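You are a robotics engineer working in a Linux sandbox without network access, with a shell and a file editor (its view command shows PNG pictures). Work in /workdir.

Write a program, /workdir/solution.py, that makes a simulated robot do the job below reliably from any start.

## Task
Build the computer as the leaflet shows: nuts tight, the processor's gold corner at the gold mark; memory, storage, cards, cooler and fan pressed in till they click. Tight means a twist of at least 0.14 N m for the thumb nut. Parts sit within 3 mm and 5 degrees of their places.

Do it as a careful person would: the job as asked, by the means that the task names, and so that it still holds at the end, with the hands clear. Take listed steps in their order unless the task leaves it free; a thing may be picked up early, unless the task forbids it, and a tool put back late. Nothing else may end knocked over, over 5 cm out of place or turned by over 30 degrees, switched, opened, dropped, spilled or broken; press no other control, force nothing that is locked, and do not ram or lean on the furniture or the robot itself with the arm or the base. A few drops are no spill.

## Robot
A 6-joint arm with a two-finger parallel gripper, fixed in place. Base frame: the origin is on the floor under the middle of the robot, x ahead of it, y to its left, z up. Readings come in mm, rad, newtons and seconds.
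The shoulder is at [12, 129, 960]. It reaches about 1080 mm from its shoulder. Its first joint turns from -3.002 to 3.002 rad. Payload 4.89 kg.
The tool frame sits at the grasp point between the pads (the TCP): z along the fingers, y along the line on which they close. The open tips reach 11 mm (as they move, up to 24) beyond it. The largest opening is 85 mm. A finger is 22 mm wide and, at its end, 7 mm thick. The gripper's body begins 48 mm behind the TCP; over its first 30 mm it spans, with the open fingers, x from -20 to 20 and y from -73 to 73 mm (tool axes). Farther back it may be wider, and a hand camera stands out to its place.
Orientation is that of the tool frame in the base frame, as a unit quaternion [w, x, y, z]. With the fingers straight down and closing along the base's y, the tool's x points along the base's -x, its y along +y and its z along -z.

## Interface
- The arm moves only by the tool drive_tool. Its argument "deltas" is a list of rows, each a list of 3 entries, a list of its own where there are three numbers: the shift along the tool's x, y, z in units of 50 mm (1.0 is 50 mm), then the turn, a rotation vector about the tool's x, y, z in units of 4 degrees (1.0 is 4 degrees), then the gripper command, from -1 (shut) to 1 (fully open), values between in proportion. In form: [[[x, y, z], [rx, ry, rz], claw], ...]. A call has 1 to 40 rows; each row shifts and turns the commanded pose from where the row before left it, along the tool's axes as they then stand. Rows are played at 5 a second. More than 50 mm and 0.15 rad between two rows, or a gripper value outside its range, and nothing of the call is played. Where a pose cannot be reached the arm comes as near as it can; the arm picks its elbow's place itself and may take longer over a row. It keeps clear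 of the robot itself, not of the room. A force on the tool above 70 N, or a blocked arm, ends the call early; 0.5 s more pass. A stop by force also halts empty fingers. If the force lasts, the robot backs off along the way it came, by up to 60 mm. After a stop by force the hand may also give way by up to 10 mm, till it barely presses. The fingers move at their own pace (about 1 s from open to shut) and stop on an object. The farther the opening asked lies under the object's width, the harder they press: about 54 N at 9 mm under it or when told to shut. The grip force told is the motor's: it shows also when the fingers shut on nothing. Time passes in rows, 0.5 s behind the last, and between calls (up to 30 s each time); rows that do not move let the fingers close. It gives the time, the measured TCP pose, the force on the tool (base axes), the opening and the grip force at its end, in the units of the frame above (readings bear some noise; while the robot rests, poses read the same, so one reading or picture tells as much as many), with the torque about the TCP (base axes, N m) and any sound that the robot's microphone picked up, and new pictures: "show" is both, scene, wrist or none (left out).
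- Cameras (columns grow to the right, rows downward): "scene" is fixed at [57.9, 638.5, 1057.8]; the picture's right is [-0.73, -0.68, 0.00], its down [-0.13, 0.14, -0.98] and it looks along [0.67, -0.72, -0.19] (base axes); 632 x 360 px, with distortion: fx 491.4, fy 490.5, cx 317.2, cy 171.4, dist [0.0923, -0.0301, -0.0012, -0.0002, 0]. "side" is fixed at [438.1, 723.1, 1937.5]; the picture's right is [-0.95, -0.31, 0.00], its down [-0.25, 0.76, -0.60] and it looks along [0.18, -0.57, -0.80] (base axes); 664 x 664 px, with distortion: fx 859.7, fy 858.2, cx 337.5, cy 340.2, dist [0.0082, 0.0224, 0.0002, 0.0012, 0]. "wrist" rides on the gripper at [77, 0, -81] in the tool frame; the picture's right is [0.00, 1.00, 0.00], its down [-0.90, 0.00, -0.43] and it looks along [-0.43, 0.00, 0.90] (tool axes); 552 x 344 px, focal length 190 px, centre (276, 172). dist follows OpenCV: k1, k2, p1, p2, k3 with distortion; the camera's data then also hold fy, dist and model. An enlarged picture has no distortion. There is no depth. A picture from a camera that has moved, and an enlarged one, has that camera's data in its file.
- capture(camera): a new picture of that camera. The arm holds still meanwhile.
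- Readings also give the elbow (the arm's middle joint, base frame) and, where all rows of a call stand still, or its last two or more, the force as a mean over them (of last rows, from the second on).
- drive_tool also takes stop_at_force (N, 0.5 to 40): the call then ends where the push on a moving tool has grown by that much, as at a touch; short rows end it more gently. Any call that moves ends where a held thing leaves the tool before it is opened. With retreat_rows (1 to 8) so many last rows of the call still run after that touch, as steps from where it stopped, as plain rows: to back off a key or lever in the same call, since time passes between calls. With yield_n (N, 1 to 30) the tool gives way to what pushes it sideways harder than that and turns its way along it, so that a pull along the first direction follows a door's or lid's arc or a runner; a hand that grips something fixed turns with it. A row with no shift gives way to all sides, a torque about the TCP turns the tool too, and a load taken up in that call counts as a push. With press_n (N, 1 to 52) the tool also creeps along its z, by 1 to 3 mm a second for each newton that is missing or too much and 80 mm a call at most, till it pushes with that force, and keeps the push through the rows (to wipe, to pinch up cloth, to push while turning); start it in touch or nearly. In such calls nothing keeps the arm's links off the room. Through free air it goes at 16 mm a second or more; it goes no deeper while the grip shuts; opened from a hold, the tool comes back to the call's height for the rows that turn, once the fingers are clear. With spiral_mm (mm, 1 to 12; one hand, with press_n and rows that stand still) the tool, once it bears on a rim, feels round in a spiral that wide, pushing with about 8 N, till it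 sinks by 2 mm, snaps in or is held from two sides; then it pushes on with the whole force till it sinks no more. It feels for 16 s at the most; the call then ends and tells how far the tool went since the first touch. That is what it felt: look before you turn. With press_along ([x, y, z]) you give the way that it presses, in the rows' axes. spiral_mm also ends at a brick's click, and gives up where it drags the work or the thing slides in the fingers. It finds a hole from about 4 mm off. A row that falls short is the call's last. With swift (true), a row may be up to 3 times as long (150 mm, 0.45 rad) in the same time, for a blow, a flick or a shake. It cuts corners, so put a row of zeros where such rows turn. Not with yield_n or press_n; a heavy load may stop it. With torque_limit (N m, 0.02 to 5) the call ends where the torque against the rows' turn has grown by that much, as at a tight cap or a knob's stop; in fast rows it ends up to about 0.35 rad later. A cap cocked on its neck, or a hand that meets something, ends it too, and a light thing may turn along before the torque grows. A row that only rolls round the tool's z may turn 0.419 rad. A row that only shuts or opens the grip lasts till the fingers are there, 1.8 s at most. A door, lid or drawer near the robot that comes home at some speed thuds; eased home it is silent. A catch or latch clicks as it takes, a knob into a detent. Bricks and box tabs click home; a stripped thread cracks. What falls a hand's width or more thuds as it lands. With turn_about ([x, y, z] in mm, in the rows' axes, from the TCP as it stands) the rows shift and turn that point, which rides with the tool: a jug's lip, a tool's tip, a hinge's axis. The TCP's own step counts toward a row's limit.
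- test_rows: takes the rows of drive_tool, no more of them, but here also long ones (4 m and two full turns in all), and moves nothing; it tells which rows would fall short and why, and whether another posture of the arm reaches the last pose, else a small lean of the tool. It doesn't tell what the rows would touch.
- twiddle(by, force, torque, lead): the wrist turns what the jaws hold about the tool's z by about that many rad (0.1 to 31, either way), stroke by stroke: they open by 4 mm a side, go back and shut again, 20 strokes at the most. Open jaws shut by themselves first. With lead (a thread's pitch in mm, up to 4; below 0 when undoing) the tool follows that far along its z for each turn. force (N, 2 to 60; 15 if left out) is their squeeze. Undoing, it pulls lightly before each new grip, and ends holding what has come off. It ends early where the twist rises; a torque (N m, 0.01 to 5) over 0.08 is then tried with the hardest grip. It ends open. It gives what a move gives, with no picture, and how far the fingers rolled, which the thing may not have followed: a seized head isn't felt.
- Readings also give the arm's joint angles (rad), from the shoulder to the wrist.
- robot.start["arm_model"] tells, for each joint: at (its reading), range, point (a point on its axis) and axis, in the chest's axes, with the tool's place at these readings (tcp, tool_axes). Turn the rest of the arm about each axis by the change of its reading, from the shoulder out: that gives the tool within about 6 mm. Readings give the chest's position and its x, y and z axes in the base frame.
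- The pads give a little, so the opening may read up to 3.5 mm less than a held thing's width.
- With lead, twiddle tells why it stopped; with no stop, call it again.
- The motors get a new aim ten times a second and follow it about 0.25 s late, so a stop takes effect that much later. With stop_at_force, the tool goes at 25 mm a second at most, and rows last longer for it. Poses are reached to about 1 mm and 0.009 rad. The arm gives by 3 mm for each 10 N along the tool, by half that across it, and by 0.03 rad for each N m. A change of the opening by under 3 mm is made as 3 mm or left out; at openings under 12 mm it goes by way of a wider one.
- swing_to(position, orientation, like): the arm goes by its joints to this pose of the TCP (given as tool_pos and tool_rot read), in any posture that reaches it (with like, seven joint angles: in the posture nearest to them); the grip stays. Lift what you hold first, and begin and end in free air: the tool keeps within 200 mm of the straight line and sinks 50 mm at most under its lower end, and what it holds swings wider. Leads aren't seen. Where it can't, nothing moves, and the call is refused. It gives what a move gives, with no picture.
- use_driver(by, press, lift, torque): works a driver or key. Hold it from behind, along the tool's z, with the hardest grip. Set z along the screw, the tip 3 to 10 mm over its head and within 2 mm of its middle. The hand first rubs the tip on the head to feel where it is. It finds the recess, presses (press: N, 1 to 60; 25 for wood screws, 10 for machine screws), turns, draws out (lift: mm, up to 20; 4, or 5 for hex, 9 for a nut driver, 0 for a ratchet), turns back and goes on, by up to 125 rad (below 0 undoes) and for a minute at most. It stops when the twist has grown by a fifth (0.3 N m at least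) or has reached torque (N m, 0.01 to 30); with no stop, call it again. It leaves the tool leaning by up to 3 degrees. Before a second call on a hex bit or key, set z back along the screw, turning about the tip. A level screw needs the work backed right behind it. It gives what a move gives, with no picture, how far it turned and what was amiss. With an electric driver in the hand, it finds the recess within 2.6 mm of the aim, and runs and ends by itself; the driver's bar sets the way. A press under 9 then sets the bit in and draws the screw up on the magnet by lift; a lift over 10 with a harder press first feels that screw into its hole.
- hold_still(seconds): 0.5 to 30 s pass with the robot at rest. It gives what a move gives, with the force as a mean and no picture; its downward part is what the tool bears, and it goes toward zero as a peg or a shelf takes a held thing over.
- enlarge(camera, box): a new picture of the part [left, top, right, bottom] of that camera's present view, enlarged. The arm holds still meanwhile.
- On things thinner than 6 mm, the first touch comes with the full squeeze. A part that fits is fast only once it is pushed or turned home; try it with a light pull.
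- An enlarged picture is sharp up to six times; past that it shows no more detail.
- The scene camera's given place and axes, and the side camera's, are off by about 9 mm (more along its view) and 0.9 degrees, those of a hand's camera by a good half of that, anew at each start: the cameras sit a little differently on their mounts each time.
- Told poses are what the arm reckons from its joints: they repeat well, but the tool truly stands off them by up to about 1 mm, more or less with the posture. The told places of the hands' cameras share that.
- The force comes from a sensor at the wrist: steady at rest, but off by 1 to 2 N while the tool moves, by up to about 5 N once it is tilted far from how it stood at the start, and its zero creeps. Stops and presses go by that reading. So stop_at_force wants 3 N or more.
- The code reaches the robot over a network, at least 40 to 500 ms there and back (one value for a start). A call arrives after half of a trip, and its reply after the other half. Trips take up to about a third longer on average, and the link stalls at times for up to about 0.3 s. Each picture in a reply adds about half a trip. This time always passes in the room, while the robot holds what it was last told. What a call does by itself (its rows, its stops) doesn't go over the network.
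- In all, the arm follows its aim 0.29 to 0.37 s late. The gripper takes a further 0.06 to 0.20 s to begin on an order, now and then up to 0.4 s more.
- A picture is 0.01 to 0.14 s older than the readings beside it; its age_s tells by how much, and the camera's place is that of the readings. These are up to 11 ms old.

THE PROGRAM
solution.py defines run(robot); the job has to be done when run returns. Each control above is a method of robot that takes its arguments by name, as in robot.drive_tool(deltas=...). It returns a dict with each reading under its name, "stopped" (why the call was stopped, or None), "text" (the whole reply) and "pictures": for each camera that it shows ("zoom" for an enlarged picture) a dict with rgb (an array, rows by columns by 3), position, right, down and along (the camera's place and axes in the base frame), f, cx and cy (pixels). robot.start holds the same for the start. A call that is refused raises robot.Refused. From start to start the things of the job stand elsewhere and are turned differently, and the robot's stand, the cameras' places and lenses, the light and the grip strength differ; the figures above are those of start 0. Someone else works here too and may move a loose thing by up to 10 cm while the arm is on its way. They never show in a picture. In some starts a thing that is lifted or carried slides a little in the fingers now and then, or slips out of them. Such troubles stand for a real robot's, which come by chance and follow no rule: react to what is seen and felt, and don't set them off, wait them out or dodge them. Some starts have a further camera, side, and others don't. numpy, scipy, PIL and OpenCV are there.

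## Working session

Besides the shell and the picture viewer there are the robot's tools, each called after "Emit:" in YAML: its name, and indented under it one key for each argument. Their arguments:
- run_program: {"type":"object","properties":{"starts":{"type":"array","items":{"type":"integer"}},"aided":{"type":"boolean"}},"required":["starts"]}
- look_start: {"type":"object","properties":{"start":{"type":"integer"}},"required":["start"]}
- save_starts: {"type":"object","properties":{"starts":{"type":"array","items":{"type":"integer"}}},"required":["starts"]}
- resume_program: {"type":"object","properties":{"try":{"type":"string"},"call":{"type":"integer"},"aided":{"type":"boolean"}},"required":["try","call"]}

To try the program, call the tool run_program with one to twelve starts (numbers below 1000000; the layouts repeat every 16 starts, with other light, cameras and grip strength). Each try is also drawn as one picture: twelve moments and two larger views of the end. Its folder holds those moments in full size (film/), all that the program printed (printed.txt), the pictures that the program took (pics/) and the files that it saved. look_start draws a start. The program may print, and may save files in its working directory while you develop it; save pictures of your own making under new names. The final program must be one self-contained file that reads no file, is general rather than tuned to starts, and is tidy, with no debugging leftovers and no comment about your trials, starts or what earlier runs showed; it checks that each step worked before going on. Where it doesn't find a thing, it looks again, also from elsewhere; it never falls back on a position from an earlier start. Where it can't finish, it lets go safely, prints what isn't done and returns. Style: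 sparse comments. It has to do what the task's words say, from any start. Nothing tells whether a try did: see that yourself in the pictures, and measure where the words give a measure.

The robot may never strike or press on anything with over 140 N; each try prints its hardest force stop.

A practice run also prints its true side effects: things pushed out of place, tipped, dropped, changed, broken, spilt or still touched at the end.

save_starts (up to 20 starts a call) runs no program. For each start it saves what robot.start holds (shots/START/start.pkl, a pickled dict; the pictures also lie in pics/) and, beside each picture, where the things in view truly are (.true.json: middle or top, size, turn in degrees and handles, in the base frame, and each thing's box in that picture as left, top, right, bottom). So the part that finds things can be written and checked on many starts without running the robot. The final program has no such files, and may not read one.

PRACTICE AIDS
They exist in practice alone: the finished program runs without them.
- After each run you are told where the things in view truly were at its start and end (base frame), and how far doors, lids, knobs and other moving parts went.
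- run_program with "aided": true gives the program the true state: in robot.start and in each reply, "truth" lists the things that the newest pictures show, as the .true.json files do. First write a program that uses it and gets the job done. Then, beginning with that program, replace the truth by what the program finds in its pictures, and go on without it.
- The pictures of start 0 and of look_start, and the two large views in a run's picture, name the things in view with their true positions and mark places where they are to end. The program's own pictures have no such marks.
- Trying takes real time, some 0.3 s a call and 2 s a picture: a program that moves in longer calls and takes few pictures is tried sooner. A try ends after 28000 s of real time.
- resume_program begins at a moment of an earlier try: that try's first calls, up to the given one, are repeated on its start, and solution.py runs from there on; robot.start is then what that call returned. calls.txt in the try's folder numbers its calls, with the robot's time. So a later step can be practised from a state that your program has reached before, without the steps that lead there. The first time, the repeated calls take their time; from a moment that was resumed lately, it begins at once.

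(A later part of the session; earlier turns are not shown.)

View /tmp/a.png

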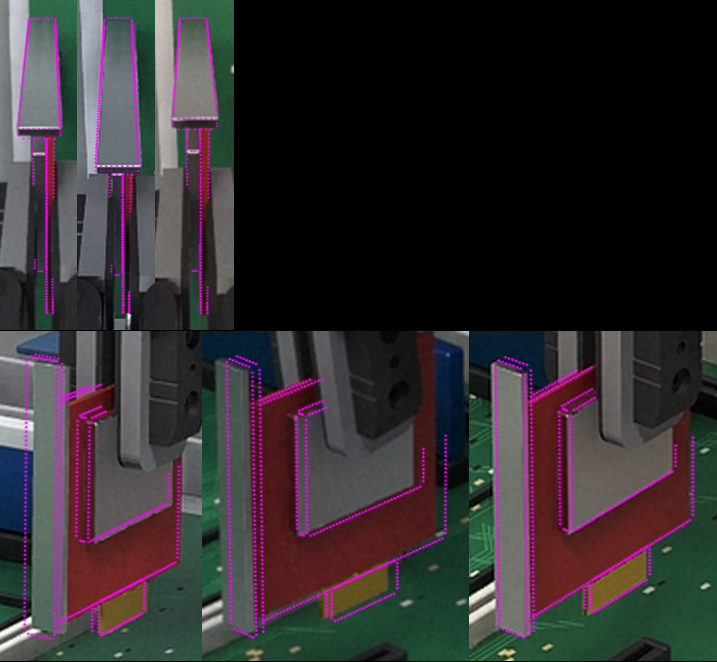

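```bash
cd /workdir && wc -l src/* && cat src/a_base.py src/c_parts.py
```

```text
    91 src/a_base.py
   394 src/b_vision.py
   238 src/c_parts.py
   308 src/d_arm.py
   215 src/e_bench.py
   193 src/f_grips.py
   393 src/g_hands.py
   400 src/h_job.py
    63 src/z_dev.py
  2295 total
"""Builds the computer of the leaflet. Lengths are in mm, angles in rad, poses are 4x4 matrices."""
import copy
import functools

import cv2
import numpy as np
from scipy.spatial.transform import Rotation

X, Y, Z = np.eye(3)
DEG = np.pi / 180


class Failed(Exception):
    """A step that could not be done."""


class Lost(Failed):
    """The held part has left the jaws."""


def unit(v):
    return v / np.linalg.norm(v, axis=-1, keepdims=True)


def cross(a, b):
    return np.array([a[1] * b[2] - a[2] * b[1], a[2] * b[0] - a[0] * b[2], a[0] * b[1] - a[1] * b[0]])


def pose(p=(0, 0, 0), rotation=None):
    T = np.eye(4)
    T[:3, 3] = p
    if rotation is not None:
        T[:3, :3] = rotation
    return T


def shift(x=0.0, y=0.0, z=0.0):
    return pose((x, y, z))


def turn(axis, angle=1.0):
    return pose(rotation=Rotation.from_rotvec(np.asarray(axis, float) * angle).as_matrix())


def flat(x, y, z, yaw):
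    return shift(x, y, z) @ turn(Z, yaw)


def rigid(T):
    return pose(T[:3, 3], Rotation.from_matrix(T[:3, :3]).as_matrix())


def inv(T):
    return pose(-T[:3, :3].T @ T[:3, 3], T[:3, :3].T)


def apply(T, points):
    return np.asarray(points, float) @ T[:3, :3].T + T[:3, 3]


def nudge(six):
    return pose(six[:3], Rotation.from_rotvec(six[3:]).as_matrix())


def as_six(T):
    return np.r_[T[:3, 3], Rotation.from_matrix(T[:3, :3]).as_rotvec()]


def yaw_of(T):
    return np.arctan2(T[1, 0], T[0, 0])


def wrap(angle, period=2 * np.pi):
    return (angle + period / 2) % period - period / 2


def gap(A, B):
    """Distance and angle between two poses."""
    d = as_six(inv(A) @ B)
    return np.linalg.norm(d[:3]), np.linalg.norm(d[3:])


def raised(T, height):
    return shift(z=height) @ T


def blend(A, B, t):
    rotation = A[:3, :3] @ Rotation.from_rotvec(as_six(inv(A) @ B)[3:] * t).as_matrix()
    return pose(A[:3, 3] * (1 - t) + B[:3, 3] * t, rotation)


# ---------------------------------------------------------------- the parts

STUDS = [(-99, -94), (99, -94), (99, 94), (-99, 94)]
TRAY_HEIGHT, STUD_TOP, SPACER_HEIGHT, BOARD_TOP, PAD_HEIGHT = 10.0, 27.5, 14.0, 1.6, 12.0
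BAY, DRIVE_SLOT = (152.5, 0), (207.6, 0)
SOCKET, STORAGE_FRAME, LONG_SLOT, SHORT_SLOT = (-20, 35), (-25, -31.2), (-29.8, -56.3), (-39.9, -97.3)
MEMORY_SLOTS = [(50.3, 25.8), (75.3, 25.8)]
RACK_SLOTS = {'memory stick 1': (0, -68, 64, 0.9, 7), 'memory stick 2': (0, -28, 64, 0.9, 7),
              'network card': (-65, 18, 20, 1, 16), 'graphics card': (-15, 73, 42, 1, 7),
              'drive': (40, 18, 50, 3.7, 15)}
RACK_PLACES = {name: (x, y, 0) for name, (x, y, *_) in RACK_SLOTS.items()}


def tray_shape():
    s = Shape(3).rect(-117.5, 226.6, -113, 113, 0).solid(-117.5, 226.6, -113, 113, -TRAY_HEIGHT, 0)
    for x, y in STUDS:
        s.rod(x, y, 1, STUD_TOP - 2, 2.4).solid(x - 2, x + 2, y - 2, y + 2, 0, STUD_TOP)
    s.paint(PALE, (-80, 0, 80), (-90, 0, 90), 0).paint(DARK, (202.3, 213), (-40, -15, 15, 40), 18)
    return s.walls(*BAY, 20.7, 75.6, 2.9, 0, 16).walls(*DRIVE_SLOT, 4.1, 50.6, 2.5, 0, 18)


def rack_shape():
    s = Shape(3).rect(-95, 95, -85, 85, 0).solid(-95, 95, -85, 85, -3, 0).box(-60, 61, 58, 64.3, 0, 10, foot=False)
    for x, y, length, opening, height in RACK_SLOTS.values():
        for side in (-1, 1):
            s.box(x - length, x + length, *sorted((y + side * opening, y + side * (opening + 6))), 0, height, foot=False)
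    return s.paint(BLUE, (-85, -40, 0, 40, 85), (-80, -48, -5, 40), 0)


def leaflet_shape():
    s = Shape(6).rect(-210, 210, 0, 310, 0).solid(-215, 215, -2, 325, -6, 0)
    return s.paint(PALE, (-206, 206), (20, 60, 120), 0).paint(PALE, np.linspace(-200, 200, 7), 4, 0)


def board_shape():
    s = Shape().rect(-110, 110, -105, 105, BOARD_TOP).solid(-110, 110, -105, 105, 0, BOARD_TOP)
    for x, y in STUDS:
        s.circle((x, y, BOARD_TOP), 3.1)
    s.box(-109.1, -85.3, -44.7, 54.3, BOARD_TOP, 30.7).box(94.3, 105.4, -30, 30, BOARD_TOP, 15.1)
    s.box(36.3, 66, -92.3, -82.3, BOARD_TOP, 9)
    x, y = SOCKET
    s.box(x - 22.6, x + 22.6, y - 26.9, y + 26.9, BOARD_TOP, 4.2).rect(x - 17.1, x + 17.1, y - 20.6, y + 20.6, 4.7)
    s.rect(x - 5, x + 5, y - 6.1, y + 6.1, 4.7)
    for side in (-1, 1):
        s.box(*sorted((x + 19.3 * side, x + 22 * side)), y - 25.7, y + 25.7, 4.2, 6.6, foot=False)
        for end in (y - 25.7, y + 23):
            s.box(*sorted((x + 11.3 * side, x + 19.3 * side)), end, end + 2.7, 4.2, 6.6, foot=False)
        post = x + 34 * side
        s.drum(post, y, BOARD_TOP, 15, 4.9).rod(post, y, 15, 24, 2.5).solid(post - 2, post + 2, y - 2, y + 2, 15, 26)
    for k in range(8):
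        s.circle((-74, 72 - 11 * k, 9.1), 2.9).solid(-76.3, -71.7, 69.7 - 11 * k, 74.3 - 11 * k, BOARD_TOP, 9.1)
    s.walls(*STORAGE_FRAME, 40.5, 11.5, 2, BOARD_TOP, 4)
    s.walls(*LONG_SLOT, 42.5, 1.3, 2.5, BOARD_TOP, 7.8).walls(*SHORT_SLOT, 10.4, 1.2, 2.4, BOARD_TOP, 7.8)
    for slot in MEMORY_SLOTS:
        s.walls(*slot, 1.1, 64.3, 2.5, BOARD_TOP, 8.1)
    s.paint(GOLD, (x - 11, x + 11), (y - 14, y + 14), 4.7).paint(PALE, 100, (-20, 0, 20), 15.1)
    return s.paint(GREEN, (-70, 30, 90), (-75, -48, 100), BOARD_TOP)


def ring_shape(radius, foot, top, colour):
    s = Shape(1).drum(0, 0, foot, top, radius).circle((0, 0, top), 2.9).solid(-4, 4, -4, 4, 0, top)
    face, side = 0.35 * (radius + 2.9), 0.71 * radius
    return s.paint(colour, (-face, face), (-face, face), top).paint(colour, (-side, side), (-side, side), (7, 11))


def processor_shape():
    s = Shape(1).box(-18.6, 18.6, -22.5, 22.5, 0, 1.2).box(-15.5, 15.5, -18.2, 18.2, 1.2, 4.2)
    return s.paint(GREEN, (-12, 0, 12), (-20.6, 20.6), 1.2).paint(GOLD, (-13.5, -12), (-16, -14.5), 4.2)


def pad_shape():
    return Shape(1.5).box(-28, 28, -30.2, 30.2, 0, 1.8).paint(BLUE, (-25, 25), (-27, 0, 27), 1.8)


def storage_shape():
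    s = Shape(2.5).box(-39.9, 39.9, -10.9, 10.9, 0, 6).paint(COPPER, (-35, -12, 12, 35), (-6, -2, 2, 6), 14)
    for y in range(-10, 11, 4):
        s.box(-39.9, 39.9, y - 1, y + 1, 6, 14, foot=False)
    return s


def memory_shape():
    s = Shape(1.5).box(-66.3, 66.3, -2.8, 2.8, 7, 35.5).box(-50, 50, -3.1, 3.1, 29.5, 36)
    s.paint(PALE, (-40, -20, 20, 40), 0, 36).paint(NAVY, (-58, 58), 0, 35.5).paint(PALE, (-40, 0, 40), (-3.1, 3.1), 33)
    s.paint(NAVY, (-60, -30, 0, 30, 60), (-2.8, 2.8), (12, 24))
    return s.box(-64, 64, -0.7, 0.7, 0, 7)


def cooler_shape():
    s = Shape().box(-20, 20, -22, 22, 0, 5.8).box(-42, 42, -9, 9, 5.8, 8.7).box(-20, 20, -41.4, 41.4, 31.3, 105)
    s.box(20, 48.9, -43, 43, 26.8, 29.8).solid(-11, 11, -20, 20, 8.7, 31.3)
    for side in (-1, 1):
        s.circle((34 * side, 0, 5.8), 3.1).circle((34 * side, 0, 8.7), 3.1)
        s.box(20, 48.9, *sorted((40.5 * side, 43 * side)), 29.8, 64.3, foot=False)
        s.box(46.2, 48.9, *sorted((34.7 * side, 40.5 * side)), 29.8, 64.3, foot=False)
        s.circle((9, 28.5 * side, 105), 3).circle((-9, 28.5 * side, 105), 3)
    s.paint(COPPER, (-12, 0, 12), (-22, 22), 3).paint(COPPER, (-12, 12), (-14, 14), 0)
    s.paint(COPPER, (-9, 9), (-28.5, 28.5), 105)
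    return s.paint(DARK, (27, 42), (-43, 43), (36, 58)).paint(DARK, 35, (-25, 0, 25), (26.8, 29.8))


def fan_shape():
    s = Shape().box(-12.5, 12.5, -39.7, 39.7, -39.7, 39.7)
    s.paint(BROWN, (-12.5, 12.5), (-14, 0, 14), (-14, 0, 14)).paint(PALE, (-12.5, 12.5), (-35, 35), (-35, 35))
    s.paint(PALE, 0, (-25, 25), (-39.7, 39.7)).paint(PALE, 0, (-39.7, 39.7), (-25, 25))
    return s.circle((-12.5, 0, 0), 37.7, Y, Z).circle((12.5, 0, 0), 37.7, Y, Z)


def graphics_shape():
    s = Shape(1.5).box(-50, 85, -0.8, 0.8, 8, 68).box(-44.5, 81.5, -15.5, -0.8, 10, 68).rect(-40, 78, -15.4, -3, 68.2)
    s.paint(COPPER, (-30, 0, 30, 70), -9, 68.2).paint(DARK, (-40, 18, 77), -15.5, (16, 58))
    return s.box(-52, -50, -17.2, 1.5, 8, 77).box(-42, 42, -0.8, 0.8, 0, 8)


def network_shape():
    s = Shape(1).box(-35, 25, -0.8, 0.8, 8, 58).box(-20, 15, -3.8, -0.8, 25, 53)
    s.paint(RED, (-28, 20), (-0.8, 0.8), (20, 35, 50))
    return s.box(-37, -35, -5.8, 1.8, 8, 70).box(-10, 10, -0.8, 0.8, 0, 8)


def drive_shape():
    s = Shape(1.5).box(-49.8, 49.8, -3.5, 3.5, 0, 69.7)
    for y in (-3.5, 3.5):
        s.loop([(-35.3, y, 24.7), (35.3, y, 24.7), (35.3, y, 61.5), (-35.3, y, 61.5)])
    return s.paint(GOLD, (-25, 0, 25), (-3.5, 3.5), 57).paint(DARK, (-43, 43), (-3.5, 3.5), (30, 60))


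def supply_shape():
    s = Shape().box(-19.7, 19.7, -74.8, 74.8, 0, 81.7).paint(DARK, (-12, 12), (-65, -22, 22, 65), 81.7)
    return s.paint(DARK, (-19.7, 19.7), (-65, 65), (15, 70)).paint(DARK, 0, (-74.8, 74.8), (15, 70))


UPRIGHT = np.eye(4)
OVER = turn(X, np.pi)
SIDES = [turn(X, side * 90 * DEG) for side in (-1, 1)]
END = turn(Y, 90 * DEG)
COOLER_SIDES = [turn(Y, -0.045) @ side for side in SIDES]


class Part:
    """A thing on the bench. Rests are the turns in which it can lie. Each sign is a way it may be laid out: its turn,
    the point whose colour (cue) gives it away, and how far that point may be from the patch of colour, whose area
    lies within bounds. Fold is its symmetry about its own vertical, 0 if it is round."""

    def __init__(self, name, shape, fold, rests, cue=None, bounds=None, signs=()):
        self.name, self.shape, self.fold, self.rests = name, shape, fold, rests
        self.cue, self.bounds, self.signs = cue, bounds, signs
        self.kind = name.rstrip(' 1234')
        self.T, self.last, self.fixed, self.racked = None, None, False, False
        self.alike = [turn(Z, a) for a in np.linspace(0, 2 * np.pi, fold or 18, endpoint=False)]
        if self.kind == 'fan':
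            self.alike = [half @ turn(X, k * np.pi / 2) for half in self.alike for k in range(4)]
        if self.kind == 'spacer':
            self.alike += [shift(z=SPACER_HEIGHT) @ OVER @ S for S in self.alike]

    @property
    def middle(self):
        return apply(self.T, self.shape.middle)

    @property
    def radius(self):
        return np.linalg.norm(self.shape.corners(UPRIGHT) - self.shape.middle, axis=1).max()

    def yaws(self, rest, count):
        """Evenly spaced turns about the vertical, without those that leave it lying as before."""
        if not self.fold and abs(rest[2, 2]) > 0.99:
            return [0.0]
        twice = any(gap(pose(rotation=(rest @ S)[:3, :3]), turn(Z, np.pi) @ rest)[1] < 0.01 for S in self.alike)
        return np.arange(count // (1 + twice)) * 2 * np.pi / count

    def forget(self):
        self.T, self.last, self.racked = None, self.last if self.T is None else self.middle, False

    def resting(self, rest):
        """The pose in which it lies that way on the origin."""
        x, y, _ = apply(rest, self.shape.middle)
        return shift(-x, -y, -self.shape.corners(rest)[:, 2].min()) @ rest


def make_parts():
    parts = [
        Part('tray', tray_shape(), 1, [], BLACK, (1100, 6000), [(UPRIGHT, (*DRIVE_SLOT, 10), 12)]),
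        Part('rack', rack_shape(), 1, [], BLUE, (15000, 60000), [(UPRIGHT, (0, 0, 0), 40)]),
        Part('mainboard', board_shape(), 1, [UPRIGHT], GOLD, (700, 3000), [(UPRIGHT, (*SOCKET, 4.7), 6)]),
        Part('pad', pad_shape(), 2, [], BLUE, (300, 8000), [(UPRIGHT, (0, 0, 2), 14)]),
        Part('processor', processor_shape(), 1, [UPRIGHT, OVER], GOLD, (15, 150), [(UPRIGHT, (-12.5, -15, 4.2), 5)]),
        Part('storage module', storage_shape(), 2, [UPRIGHT, SIDES[0], OVER], COPPER, (900, 5000),
             [(UPRIGHT, (0, 0, 9), 14)]),
        Part('fan', fan_shape(), 2, [END, UPRIGHT], BROWN, (400, 8000),
             [(END, (-10, 0, 0), 16), (UPRIGHT, (0, 0, 0), 24)]),
        Part('power supply', supply_shape(), 2, [UPRIGHT, END, SIDES[0]], BLACK, (3000, 45000),
             [(UPRIGHT, (0, 0, 50), 50)]),
        Part('memory stick 1', memory_shape(), 2, SIDES[:1]),
        Part('memory stick 2', memory_shape(), 2, SIDES[:1]),
        Part('network card', network_shape(), 1, SIDES),
        Part('graphics card', graphics_shape(), 1, SIDES),
        Part('drive', drive_shape(), 2, SIDES[:1])]
    for k in range(1, 5):
        parts += [Part(f'nut {k}', ring_shape(10.4, 5.6, 14.8, RED), 0, [UPRIGHT, END, OVER], RED, (120, 1100),
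                       [(UPRIGHT, (0, 0, 9), 8)]),
                  Part(f'spacer {k}', ring_shape(6.4, 0, SPACER_HEIGHT, GOLD), 0, [UPRIGHT, END], GOLD, (40, 600),
                       [(UPRIGHT, (0, 0, 8), 6)])]
    parts.append(Part('cooler', cooler_shape(), 1, [UPRIGHT, *COOLER_SIDES, END, turn(Y, -77 * DEG), OVER], COPPER,
                      (15, 4000), [(side, (0, 0, 10), 22) for side in COOLER_SIDES]
                      + [(UPRIGHT, (9, 28.5, 105), 6), (UPRIGHT, (0, 0, 8), 22)]))
    return {part.name: part for part in parts}


class Seat:
    """Where a part belongs on its base. It meets its guides at depth above that, and is in them below inside.
    One that goes into a slot has a tab, which reaches that far either way along its x. One that has to pass close by
    its base is held aside till then."""

    def __init__(self, name, base, T, depth, inside, clicks=False, tab=0.0, aside=0.0):
        self.name, self.base, self.T, self.depth, self.inside = name, base, T, depth, inside
        self.clicks, self.tab, self.aside = clicks, tab, aside


def make_seats():
    """In the order of the leaflet."""
    across, board_level = 90 * DEG, SPACER_HEIGHT + BOARD_TOP
    seats = [Seat(f'spacer {k}', 'tray', shift(*stud), STUD_TOP, 3) for k, stud in enumerate(STUDS, 1)]
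    seats.append(Seat('mainboard', 'tray', shift(z=SPACER_HEIGHT), STUD_TOP - SPACER_HEIGHT, 3))
    seats += [Seat(f'nut {k}', 'tray', shift(*stud, board_level), STUD_TOP - board_level, 8.5)
              for k, stud in enumerate(STUDS, 1)]
    seats.append(Seat('storage module', 'mainboard', shift(*STORAGE_FRAME, BOARD_TOP), 2.4, 2, clicks=True))
    seats.append(Seat('processor', 'mainboard', shift(*SOCKET, 4.6), 2.0, 1.3))
    seats += [Seat(f'memory stick {k}', 'mainboard', flat(*slot, BOARD_TOP, across), 6.5, 5.5, clicks=True, tab=64)
              for k, slot in enumerate(MEMORY_SLOTS, 1)]
    return seats + [
        Seat('cooler', 'mainboard', shift(*SOCKET, 8.8), 13.4, 7, clicks=True),
        Seat('fan', 'cooler', shift(33, 0, 69.5), 35.5, 16, clicks=True, aside=6),
        Seat('network card', 'mainboard', shift(*SHORT_SLOT, BOARD_TOP), 6.3, 5.3, clicks=True, tab=10),
        Seat('graphics card', 'mainboard', shift(*LONG_SLOT, BOARD_TOP), 6.3, 5.3, clicks=True, tab=42),
        Seat('drive', 'tray', flat(*DRIVE_SLOT, 0, across), 18.0, 3, tab=49.8),
        Seat('power supply', 'tray', shift(*BAY), 16.0, 3)]
```

```bash
cd /workdir && cat src/d_arm.py
```

```text
# ---------------------------------------------------------------- the arm

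CAMERA = pose((77.1, 0, -81.7), [[0, -0.90288, -0.42989], [1, 0, 0], [0, -0.42989, 0.90288]])
DOWN = pose(rotation=np.diag([-1.0, 1, -1]))
SHOULDER = np.array([60.0, 0, 960])
UPPER_ARM, FOREARM, WRIST_SIDE, WRIST_AHEAD, WRIST_TO_TCP = 425.0, 392.0, 134.0, 100.0, 242.0
UPPER_ARM_SIDE, PEDESTAL_ROOM = 138.0, 335.0
HAND_SPOTS = np.array([(0, 0, -170), (0, 0, -120), (0, 0, -70), (85, 0, -100)])
FOREARM_ROOM = np.array([123, 123, 123, 85])
FULL_OPEN = 85.0
GIVE = 0.15


def hand(yaw, tilt=0.0):
    """The tool's turn with the camera looking toward yaw and the fingers leaning that way by tilt."""
    return turn(Z, yaw) @ turn(Y, -tilt) @ DOWN


def bearing(point):
    return np.arctan2(point[1] - SHOULDER[1], point[0] - SHOULDER[0])


def tip_reach(width):
    return np.interp(width, (0, 15, 25, 40, 55, 70, 85.3), (24.3, 24.6, 24.3, 23.0, 20.4, 16.5, 11.1))


@functools.lru_cache(None)
def hand_shape(width):
    s, half, tip = Shape(), width / 2, tip_reach(width)
    bent = 0.8 * (1 - width / FULL_OPEN)
    knuckle = 37 + 31.5 * np.cos(bent) + 4 * np.sin(bent), -93 + 31.5 * np.sin(bent) - 4 * np.cos(bent)
    link = np.linspace((half + 33, tip - 52), knuckle, 4)
    solids = [(6, 0, 7.3, 38, 0), (9.3, 0, 7.3, 38, 1.7), (11, 0, 7.3, 38, 5), (7.5, 7, 14.5, 42, 6),
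              (14, 1, 20, 50, 37), (19.5, 1, 33, 52, 42)]
    solids += [(19.5, 1, max(a[0], b[0]) - half, tip - b[1] + 6, tip - a[1]) for a, b in zip(link, link[1:])]
    for x, inner, outer, back, front in solids:
        for side in (-1, 1):
            s.solid(-x, x, *sorted((side * (half + inner), side * (half + outer))), tip - back, tip - front)
    s.solid(-20, 20, -half - 1, half + 1, -100, -48)
    s.solid(-39, 39, -28, 28, -290, -88).solid(-28, 28, -42, 42, -290, -70)
    return s.solid(-57, -28, -25, 25, -135, -80)


CAMERA_BODY = Shape().solid(63, 102, -17, 17, -123, -77).solid(30, 70, -8, 8, -138, -105)


def posture(T):
    """Joint angles, spare reach, and the points along the arm for a tool pose; None if out of reach."""
    z = T[:3, 2]
    wrist = T[:3, 3] - WRIST_TO_TCP * z - SHOULDER
    radius = np.hypot(*wrist[:2])
    if radius < 2 * WRIST_SIDE:
        return None
    pan = np.arctan2(wrist[1], wrist[0]) - np.arcsin(WRIST_SIDE / radius)
    out, left = np.array([np.cos(pan), np.sin(pan), 0]), np.array([-np.sin(pan), np.cos(pan), 0])
    if abs(z @ left) > 0.93:
        return None
    ahead = unit(cross(z, left))
    inner = wrist - WRIST_AHEAD * ahead - WRIST_SIDE * left
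    span = np.linalg.norm(inner)
    spare = UPPER_ARM + FOREARM - span
    if spare < 1 or span < 200 or (inner[2] < -50 and inner @ out < PEDESTAL_ROOM):
        return None
    bend = np.arccos((span ** 2 - UPPER_ARM ** 2 - FOREARM ** 2) / (2 * UPPER_ARM * FOREARM))
    lift = np.arctan2(inner @ out, inner[2]) - np.arctan2(FOREARM * np.sin(bend), UPPER_ARM + FOREARM * np.cos(bend))
    pitch = lift + bend + np.arctan2(ahead[2], ahead @ out)
    roll = np.arctan2(T[:3, 1] @ ahead, T[:3, 1] @ cross(ahead, z))
    if not -1.0 < pitch < 4.65:
        return None
    elbow = UPPER_ARM * (np.sin(lift) * out + np.cos(lift) * Z)
    spots, forearm = apply(T, HAND_SPOTS) - SHOULDER - elbow, (inner - elbow) / FOREARM
    if np.any(np.linalg.norm(spots - np.clip(spots @ forearm, 0, FOREARM)[:, None] * forearm, axis=1) < FOREARM_ROOM):
        return None
    joints = np.array([pan, lift, bend, pitch, np.arccos(z @ left), roll])
    points = [UPPER_ARM_SIDE * left, elbow + UPPER_ARM_SIDE * left, elbow, inner, inner + WRIST_SIDE * left, wrist]
    return joints, spare, SHOULDER + np.array(points)


def tool_pose(joints):
    pan, lift, bend, pitch, swing, roll = joints
    out, left = np.array([np.cos(pan), np.sin(pan), 0]), np.array([-np.sin(pan), np.cos(pan), 0])
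    upper, fore = (np.sin(a) * out + np.cos(a) * Z for a in (lift, lift + bend))
    ahead = np.cos(pitch - lift - bend) * out + np.sin(pitch - lift - bend) * Z
    z = np.cos(swing) * left + np.sin(swing) * cross(left, ahead)
    y = np.sin(roll) * ahead + np.cos(roll) * cross(ahead, z)
    wrist = SHOULDER + UPPER_ARM * upper + FOREARM * fore + WRIST_SIDE * left + WRIST_AHEAD * ahead
    return pose(wrist + WRIST_TO_TCP * z, np.stack([cross(y, z), y, z], 1))


def between(A, B, step=44.0, angle=0.13):
    """Poses on the straight line from A to B, without A."""
    distance, turned = gap(A, B)
    count = max(1, int(np.ceil(max(distance / step, turned / angle))))
    return [blend(A, B, t) for t in np.arange(1, count + 1) / count]


def polyline(*poses, step=44.0, angle=0.13):
    return [T for A, B in zip(poses, poses[1:]) if not np.allclose(A, B) for T in between(A, B, step, angle)]


def sweep(A, B, step):
    """Poses from A to B with all joints turning evenly."""
    a, b = posture(A)[0], posture(B)[0]
    coarse = [tool_pose(a + t * (b - a)) for t in np.linspace(0, 1, 7)]
    count = 1 + int(6 * max(np.max(np.divide(gap(P, Q), (step, 0.12))) for P, Q in zip(coarse, coarse[1:])))
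    return [tool_pose(a + t * (b - a)) for t in np.arange(1, count + 1) / count]


def followable(path):
    """Whether the arm reaches all these poses without unwinding its wrist on the way."""
    postures = [posture(T) for T in path]
    if any(found is None for found in postures):
        return False
    rolls = np.array([found[0][5] for found in postures])
    return np.abs(rolls).max() < 3.03 and np.abs(np.diff(rolls)).max(initial=0) < 1


def lifted(T, height=0.0, least=0):
    """T raised by height, and drawn in toward the robot by least; then moved in, out or up as its reach needs."""
    inward = -unit((T[:3, 3] - SHOULDER) * (1, 1, 0))
    for more in range(0, 300, 4):
        for way in (inward, Z, -inward):
            up = shift(*(inward * least + way * more + Z * height)) @ T
            found = posture(up)
            if found is not None and found[1] >= 3:
                return up
    raise Failed('a place is out of reach')


def hand_boxes(T, width):
    return np.concatenate([hand_shape(round(width)).boxes(T), CAMERA_BODY.boxes(T)])


def robot_boxes(T, width):
    points = (posture(T) or posture(lifted(T)))[2]
    links = []
    for a, b, radius in zip(points, points[1:], (62, 62, 48, 48, 48)):
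        along = unit(b - a)
        across = unit(cross(along, (0.1, 0.2, 1)))
        links.append([(a + b) / 2, along, across, cross(along, across), (np.linalg.norm(b - a) / 2 + 45, radius, radius)])
    return np.concatenate([hand_boxes(T, width), links])


def robot_screens(T, width):
    return [(Shape().solid(*np.c_[-box[4] - 1, box[4] + 1].ravel()), pose(box[0], box[1:4].T))
            for box in robot_boxes(T, width)]


def lowest(boxes):
    return (boxes[:, 0, 2] - np.abs(boxes[:, 1:4, 2] * boxes[:, 4]).sum(1)).min()


def clearance(A, B, most=30.0):
    """A lower bound of the distance between two sets of boxes, negative where they overlap."""
    offset = B[None, :, 0] - A[:, None, 0]
    outside = np.maximum(np.abs(np.einsum('abk,bjk->abj', offset, B[:, 1:4])) - B[:, 4], 0)
    i, j = np.nonzero(np.linalg.norm(outside, axis=2) < most + np.linalg.norm(A[:, 4], axis=1)[:, None])
    if not len(i):
        return most
    a, b = A[i, 1:4], B[j, 1:4]
    crossed = np.cross(a[:, :, None], b[:, None]).reshape(-1, 9, 3)
    axes = np.concatenate([a, b, crossed / (np.linalg.norm(crossed, axis=2, keepdims=True) + 1e-9)], 1)
    spans = np.concatenate([a * A[i, 4, :, None], b * B[j, 4, :, None]], 1)
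    apart = np.abs(axes @ offset[i, j, :, None])[..., 0] - np.abs(axes @ spans.transpose(0, 2, 1)).sum(2)
    return min(most, np.where(np.abs(axes).sum(2) > 0.5, apart, -np.inf).max(1).min())


class Camera:
    """A camera's lens as told, and the corrections found for its place (mount) and its colour cast (white)."""

    def __init__(self, name, picture):
        self.name, self.told, self.size = name, camera_pose(picture), np.array(picture['rgb'].shape[1::-1], float)
        self.f, self.centre = picture['f'], np.array([picture['cx'], picture['cy']])
        self.distortion = picture.get('dist', (0, 0))[:2]
        self.mount, self.white = np.eye(4), np.ones(3)

    def frame(self, told, points, margin, most):
        """The zoom and the middle of a picture that holds these points with a margin around them."""
        local = apply(inv(told @ self.mount), points)
        depth = np.maximum(local[:, 2:], 20)
        slope = local[:, :2] / depth
        spread = np.minimum((slope ** 2).sum(1, keepdims=True), 1)
        uv = self.f * slope * (1 + self.distortion[0] * spread + self.distortion[1] * spread ** 2) + self.centre
        border = self.f * margin / depth
        low, high = np.maximum((uv - border).min(0), 0), np.minimum((uv + border).max(0), self.size)
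        return min(most, *(self.size / np.maximum(high - low, 1))), (low + high) / 2

    def balance(self, views):
        white = np.median([view.rgb[::4, ::4] for view in views], axis=(0, 1, 2))
        self.white[:] = white / white.mean()


class Arm:
    """Tracks the commanded pose (aim) beside the measured one (at), and counts the catches heard to hold."""

    def __init__(self, robot):
        self.robot = robot
        pictures = robot.start['pictures']
        pictures = {**pictures, **LENSES}  # dev
        self.wrist, self.scene = Camera('wrist', pictures['wrist']), Camera('scene', pictures['scene'])
        self.caught, self.settled, self.least_width = 0, 1, 0
        self.read(robot.start)
        self.aim, self.opening = self.at.copy(), FULL_OPEN

    def read(self, reply):
        w, x, y, z = reply['tool_rot']
        self.at = pose(reply['tool_pos'], Rotation.from_quat([x, y, z, w]).as_matrix())
        self.width, self.text, self.stopped = reply['width'], reply['text'], reply['stopped']
        self.force, self.torque = np.array(reply.get('mean force', reply['ft_force'])), np.array(reply['wrist_torque'])
        self.grip_force = reply['grip_force']  # dev
        self.listen(reply)

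    def listen(self, reply):
        for line in reply['text'].splitlines():
            if line.startswith('heard'):
                self.caught += line.count('snap') - line.count('pop')

    def play(self, path, **options):
        """Drives through the poses; False if something stopped it."""
        for first in range(0, len(path), 40):
            part = [self.aim] + path[first:first + 40]
            steps = [as_six(inv(A) @ B) for A, B in zip(part, part[1:])]
            claw = float(np.clip(2 * self.opening / FULL_OPEN - 1, -1, 1))
            rows = [[(s[:3] / 50).tolist(), (s[3:] / (4 * DEG)).tolist(), claw] for s in steps]
            try:
                self.read(self.robot.drive_tool(deltas=rows, **options))
            except self.robot.Refused as refusal:
                raise Failed(f'a move was refused: {refusal}') from None
            log('play', self, part, options)  # dev
            self.aim = part[-1]
            short = bool(self.stopped) or 'out of reach' in self.text
            if short or 'press_n' in options:
                self.aim, self.settled = self.at.copy(), 0
            if "on the row's line" in self.text:
                fine = [T for A, B in zip(part, part[1:]) for T in between(A, B, 0.2, 0.002)]
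                self.aim = min(fine, key=lambda T: np.dot(gap(T, self.at), (1, 30)))
            if self.least_width > 0 and (self.width < self.least_width or 'left the tool' in self.text):
                raise Lost('it slipped from the fingers')
            if short:
                return False
        return True

    def line(self, *targets, step=44.0, angle=0.13, rest=0, **options):
        return self.play(polyline(self.aim, *targets, step=step, angle=angle) + [targets[-1]] * rest, **options)

    def glide(self, path):
        """A move through free air that ends at rest. Where it ends tells what the arm truly aims at."""
        goal = path[-1]
        for _ in range(3):
            if not self.play(path + [goal]):
                raise Failed('the arm was stopped on its way')
            distance, angle = gap(self.at, goal)
            off = distance > 1.8 or angle > 0.018
            self.settled = 1 if off else min(self.settled + 1, 4)
            self.aim = blend(self.aim, self.at, 1 / self.settled)
            if not off:
                break
            path = between(self.aim, goal)

    def move(self, *targets, step=44.0):
        self.glide(polyline(self.aim, *targets, step=step) or [self.aim])

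    def push(self, force, rows, sideways=(0, 0, 0), **options):
        """Pushes straight down till the wrist reads that force, and meanwhile shifts sideways."""
        path = [shift(*np.multiply(sideways, (k + 1) / rows)) @ self.aim for k in range(rows)]
        self.play(path, press_n=float(np.clip(force, 1, 52)), press_along=(-self.aim[2, :3]).tolist(), **options)

    def press(self, force, idle):
        """Brings the downward push to that force and gives way to side loads; idle is the reading in free air."""
        more, along = idle[2] + force - self.force[2], self.aim[:3, 2]
        side = (self.force - idle) * (1, 1, 0)
        side *= min(1, np.linalg.norm(side) / 4)
        self.push(idle[2] + force, 2 + int(abs(more) / 6), GIVE * (side - more * along[2] * along * (1, 1, 0)))

    def ease(self, idle):
        for _ in range(3):
            if self.force[2] > max(1, idle[2] + 1) + 2.5:
                self.press(1, idle)

    def grip(self, opening):
        self.opening = float(np.clip(opening, 0, FULL_OPEN))
        self.play([self.aim] * 2)

    def shoot(self, camera, zoom, at):
        half = camera.size / 2 / max(zoom, 1.01)
        at = np.clip(at, half, camera.size - half)
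        reply = self.robot.enlarge(camera=camera.name, box=np.r_[at - half, at + half].tolist())
        self.listen(reply)
        return reply['pictures']['zoom']

    def look(self, zoom=1.0, at=(0, 0)):
        """A picture from the hand's camera, enlarged about a pixel."""
        screens = [(hand_shape(round(self.width)), self.at)]
        view = View(self.shoot(self.wrist, zoom, at), self.at, screens, self.wrist.mount, self.wrist.white)
        log('look', self, view)  # dev
        return view

    def look_at(self, points, margin=8.0):
        return self.look(*self.wrist.frame(self.at @ CAMERA, points, margin, 5))

    def watch(self, points, margin):
        """A picture of these points from the fixed camera, with a mount of its own."""
        picture = self.shoot(self.scene, *self.scene.frame(self.scene.told, points, margin, 6))
        view = View(picture, self.at, robot_screens(self.at, self.width), self.scene.mount.copy(), self.scene.white)
        log('look', self, view, True)  # dev
        return view
```

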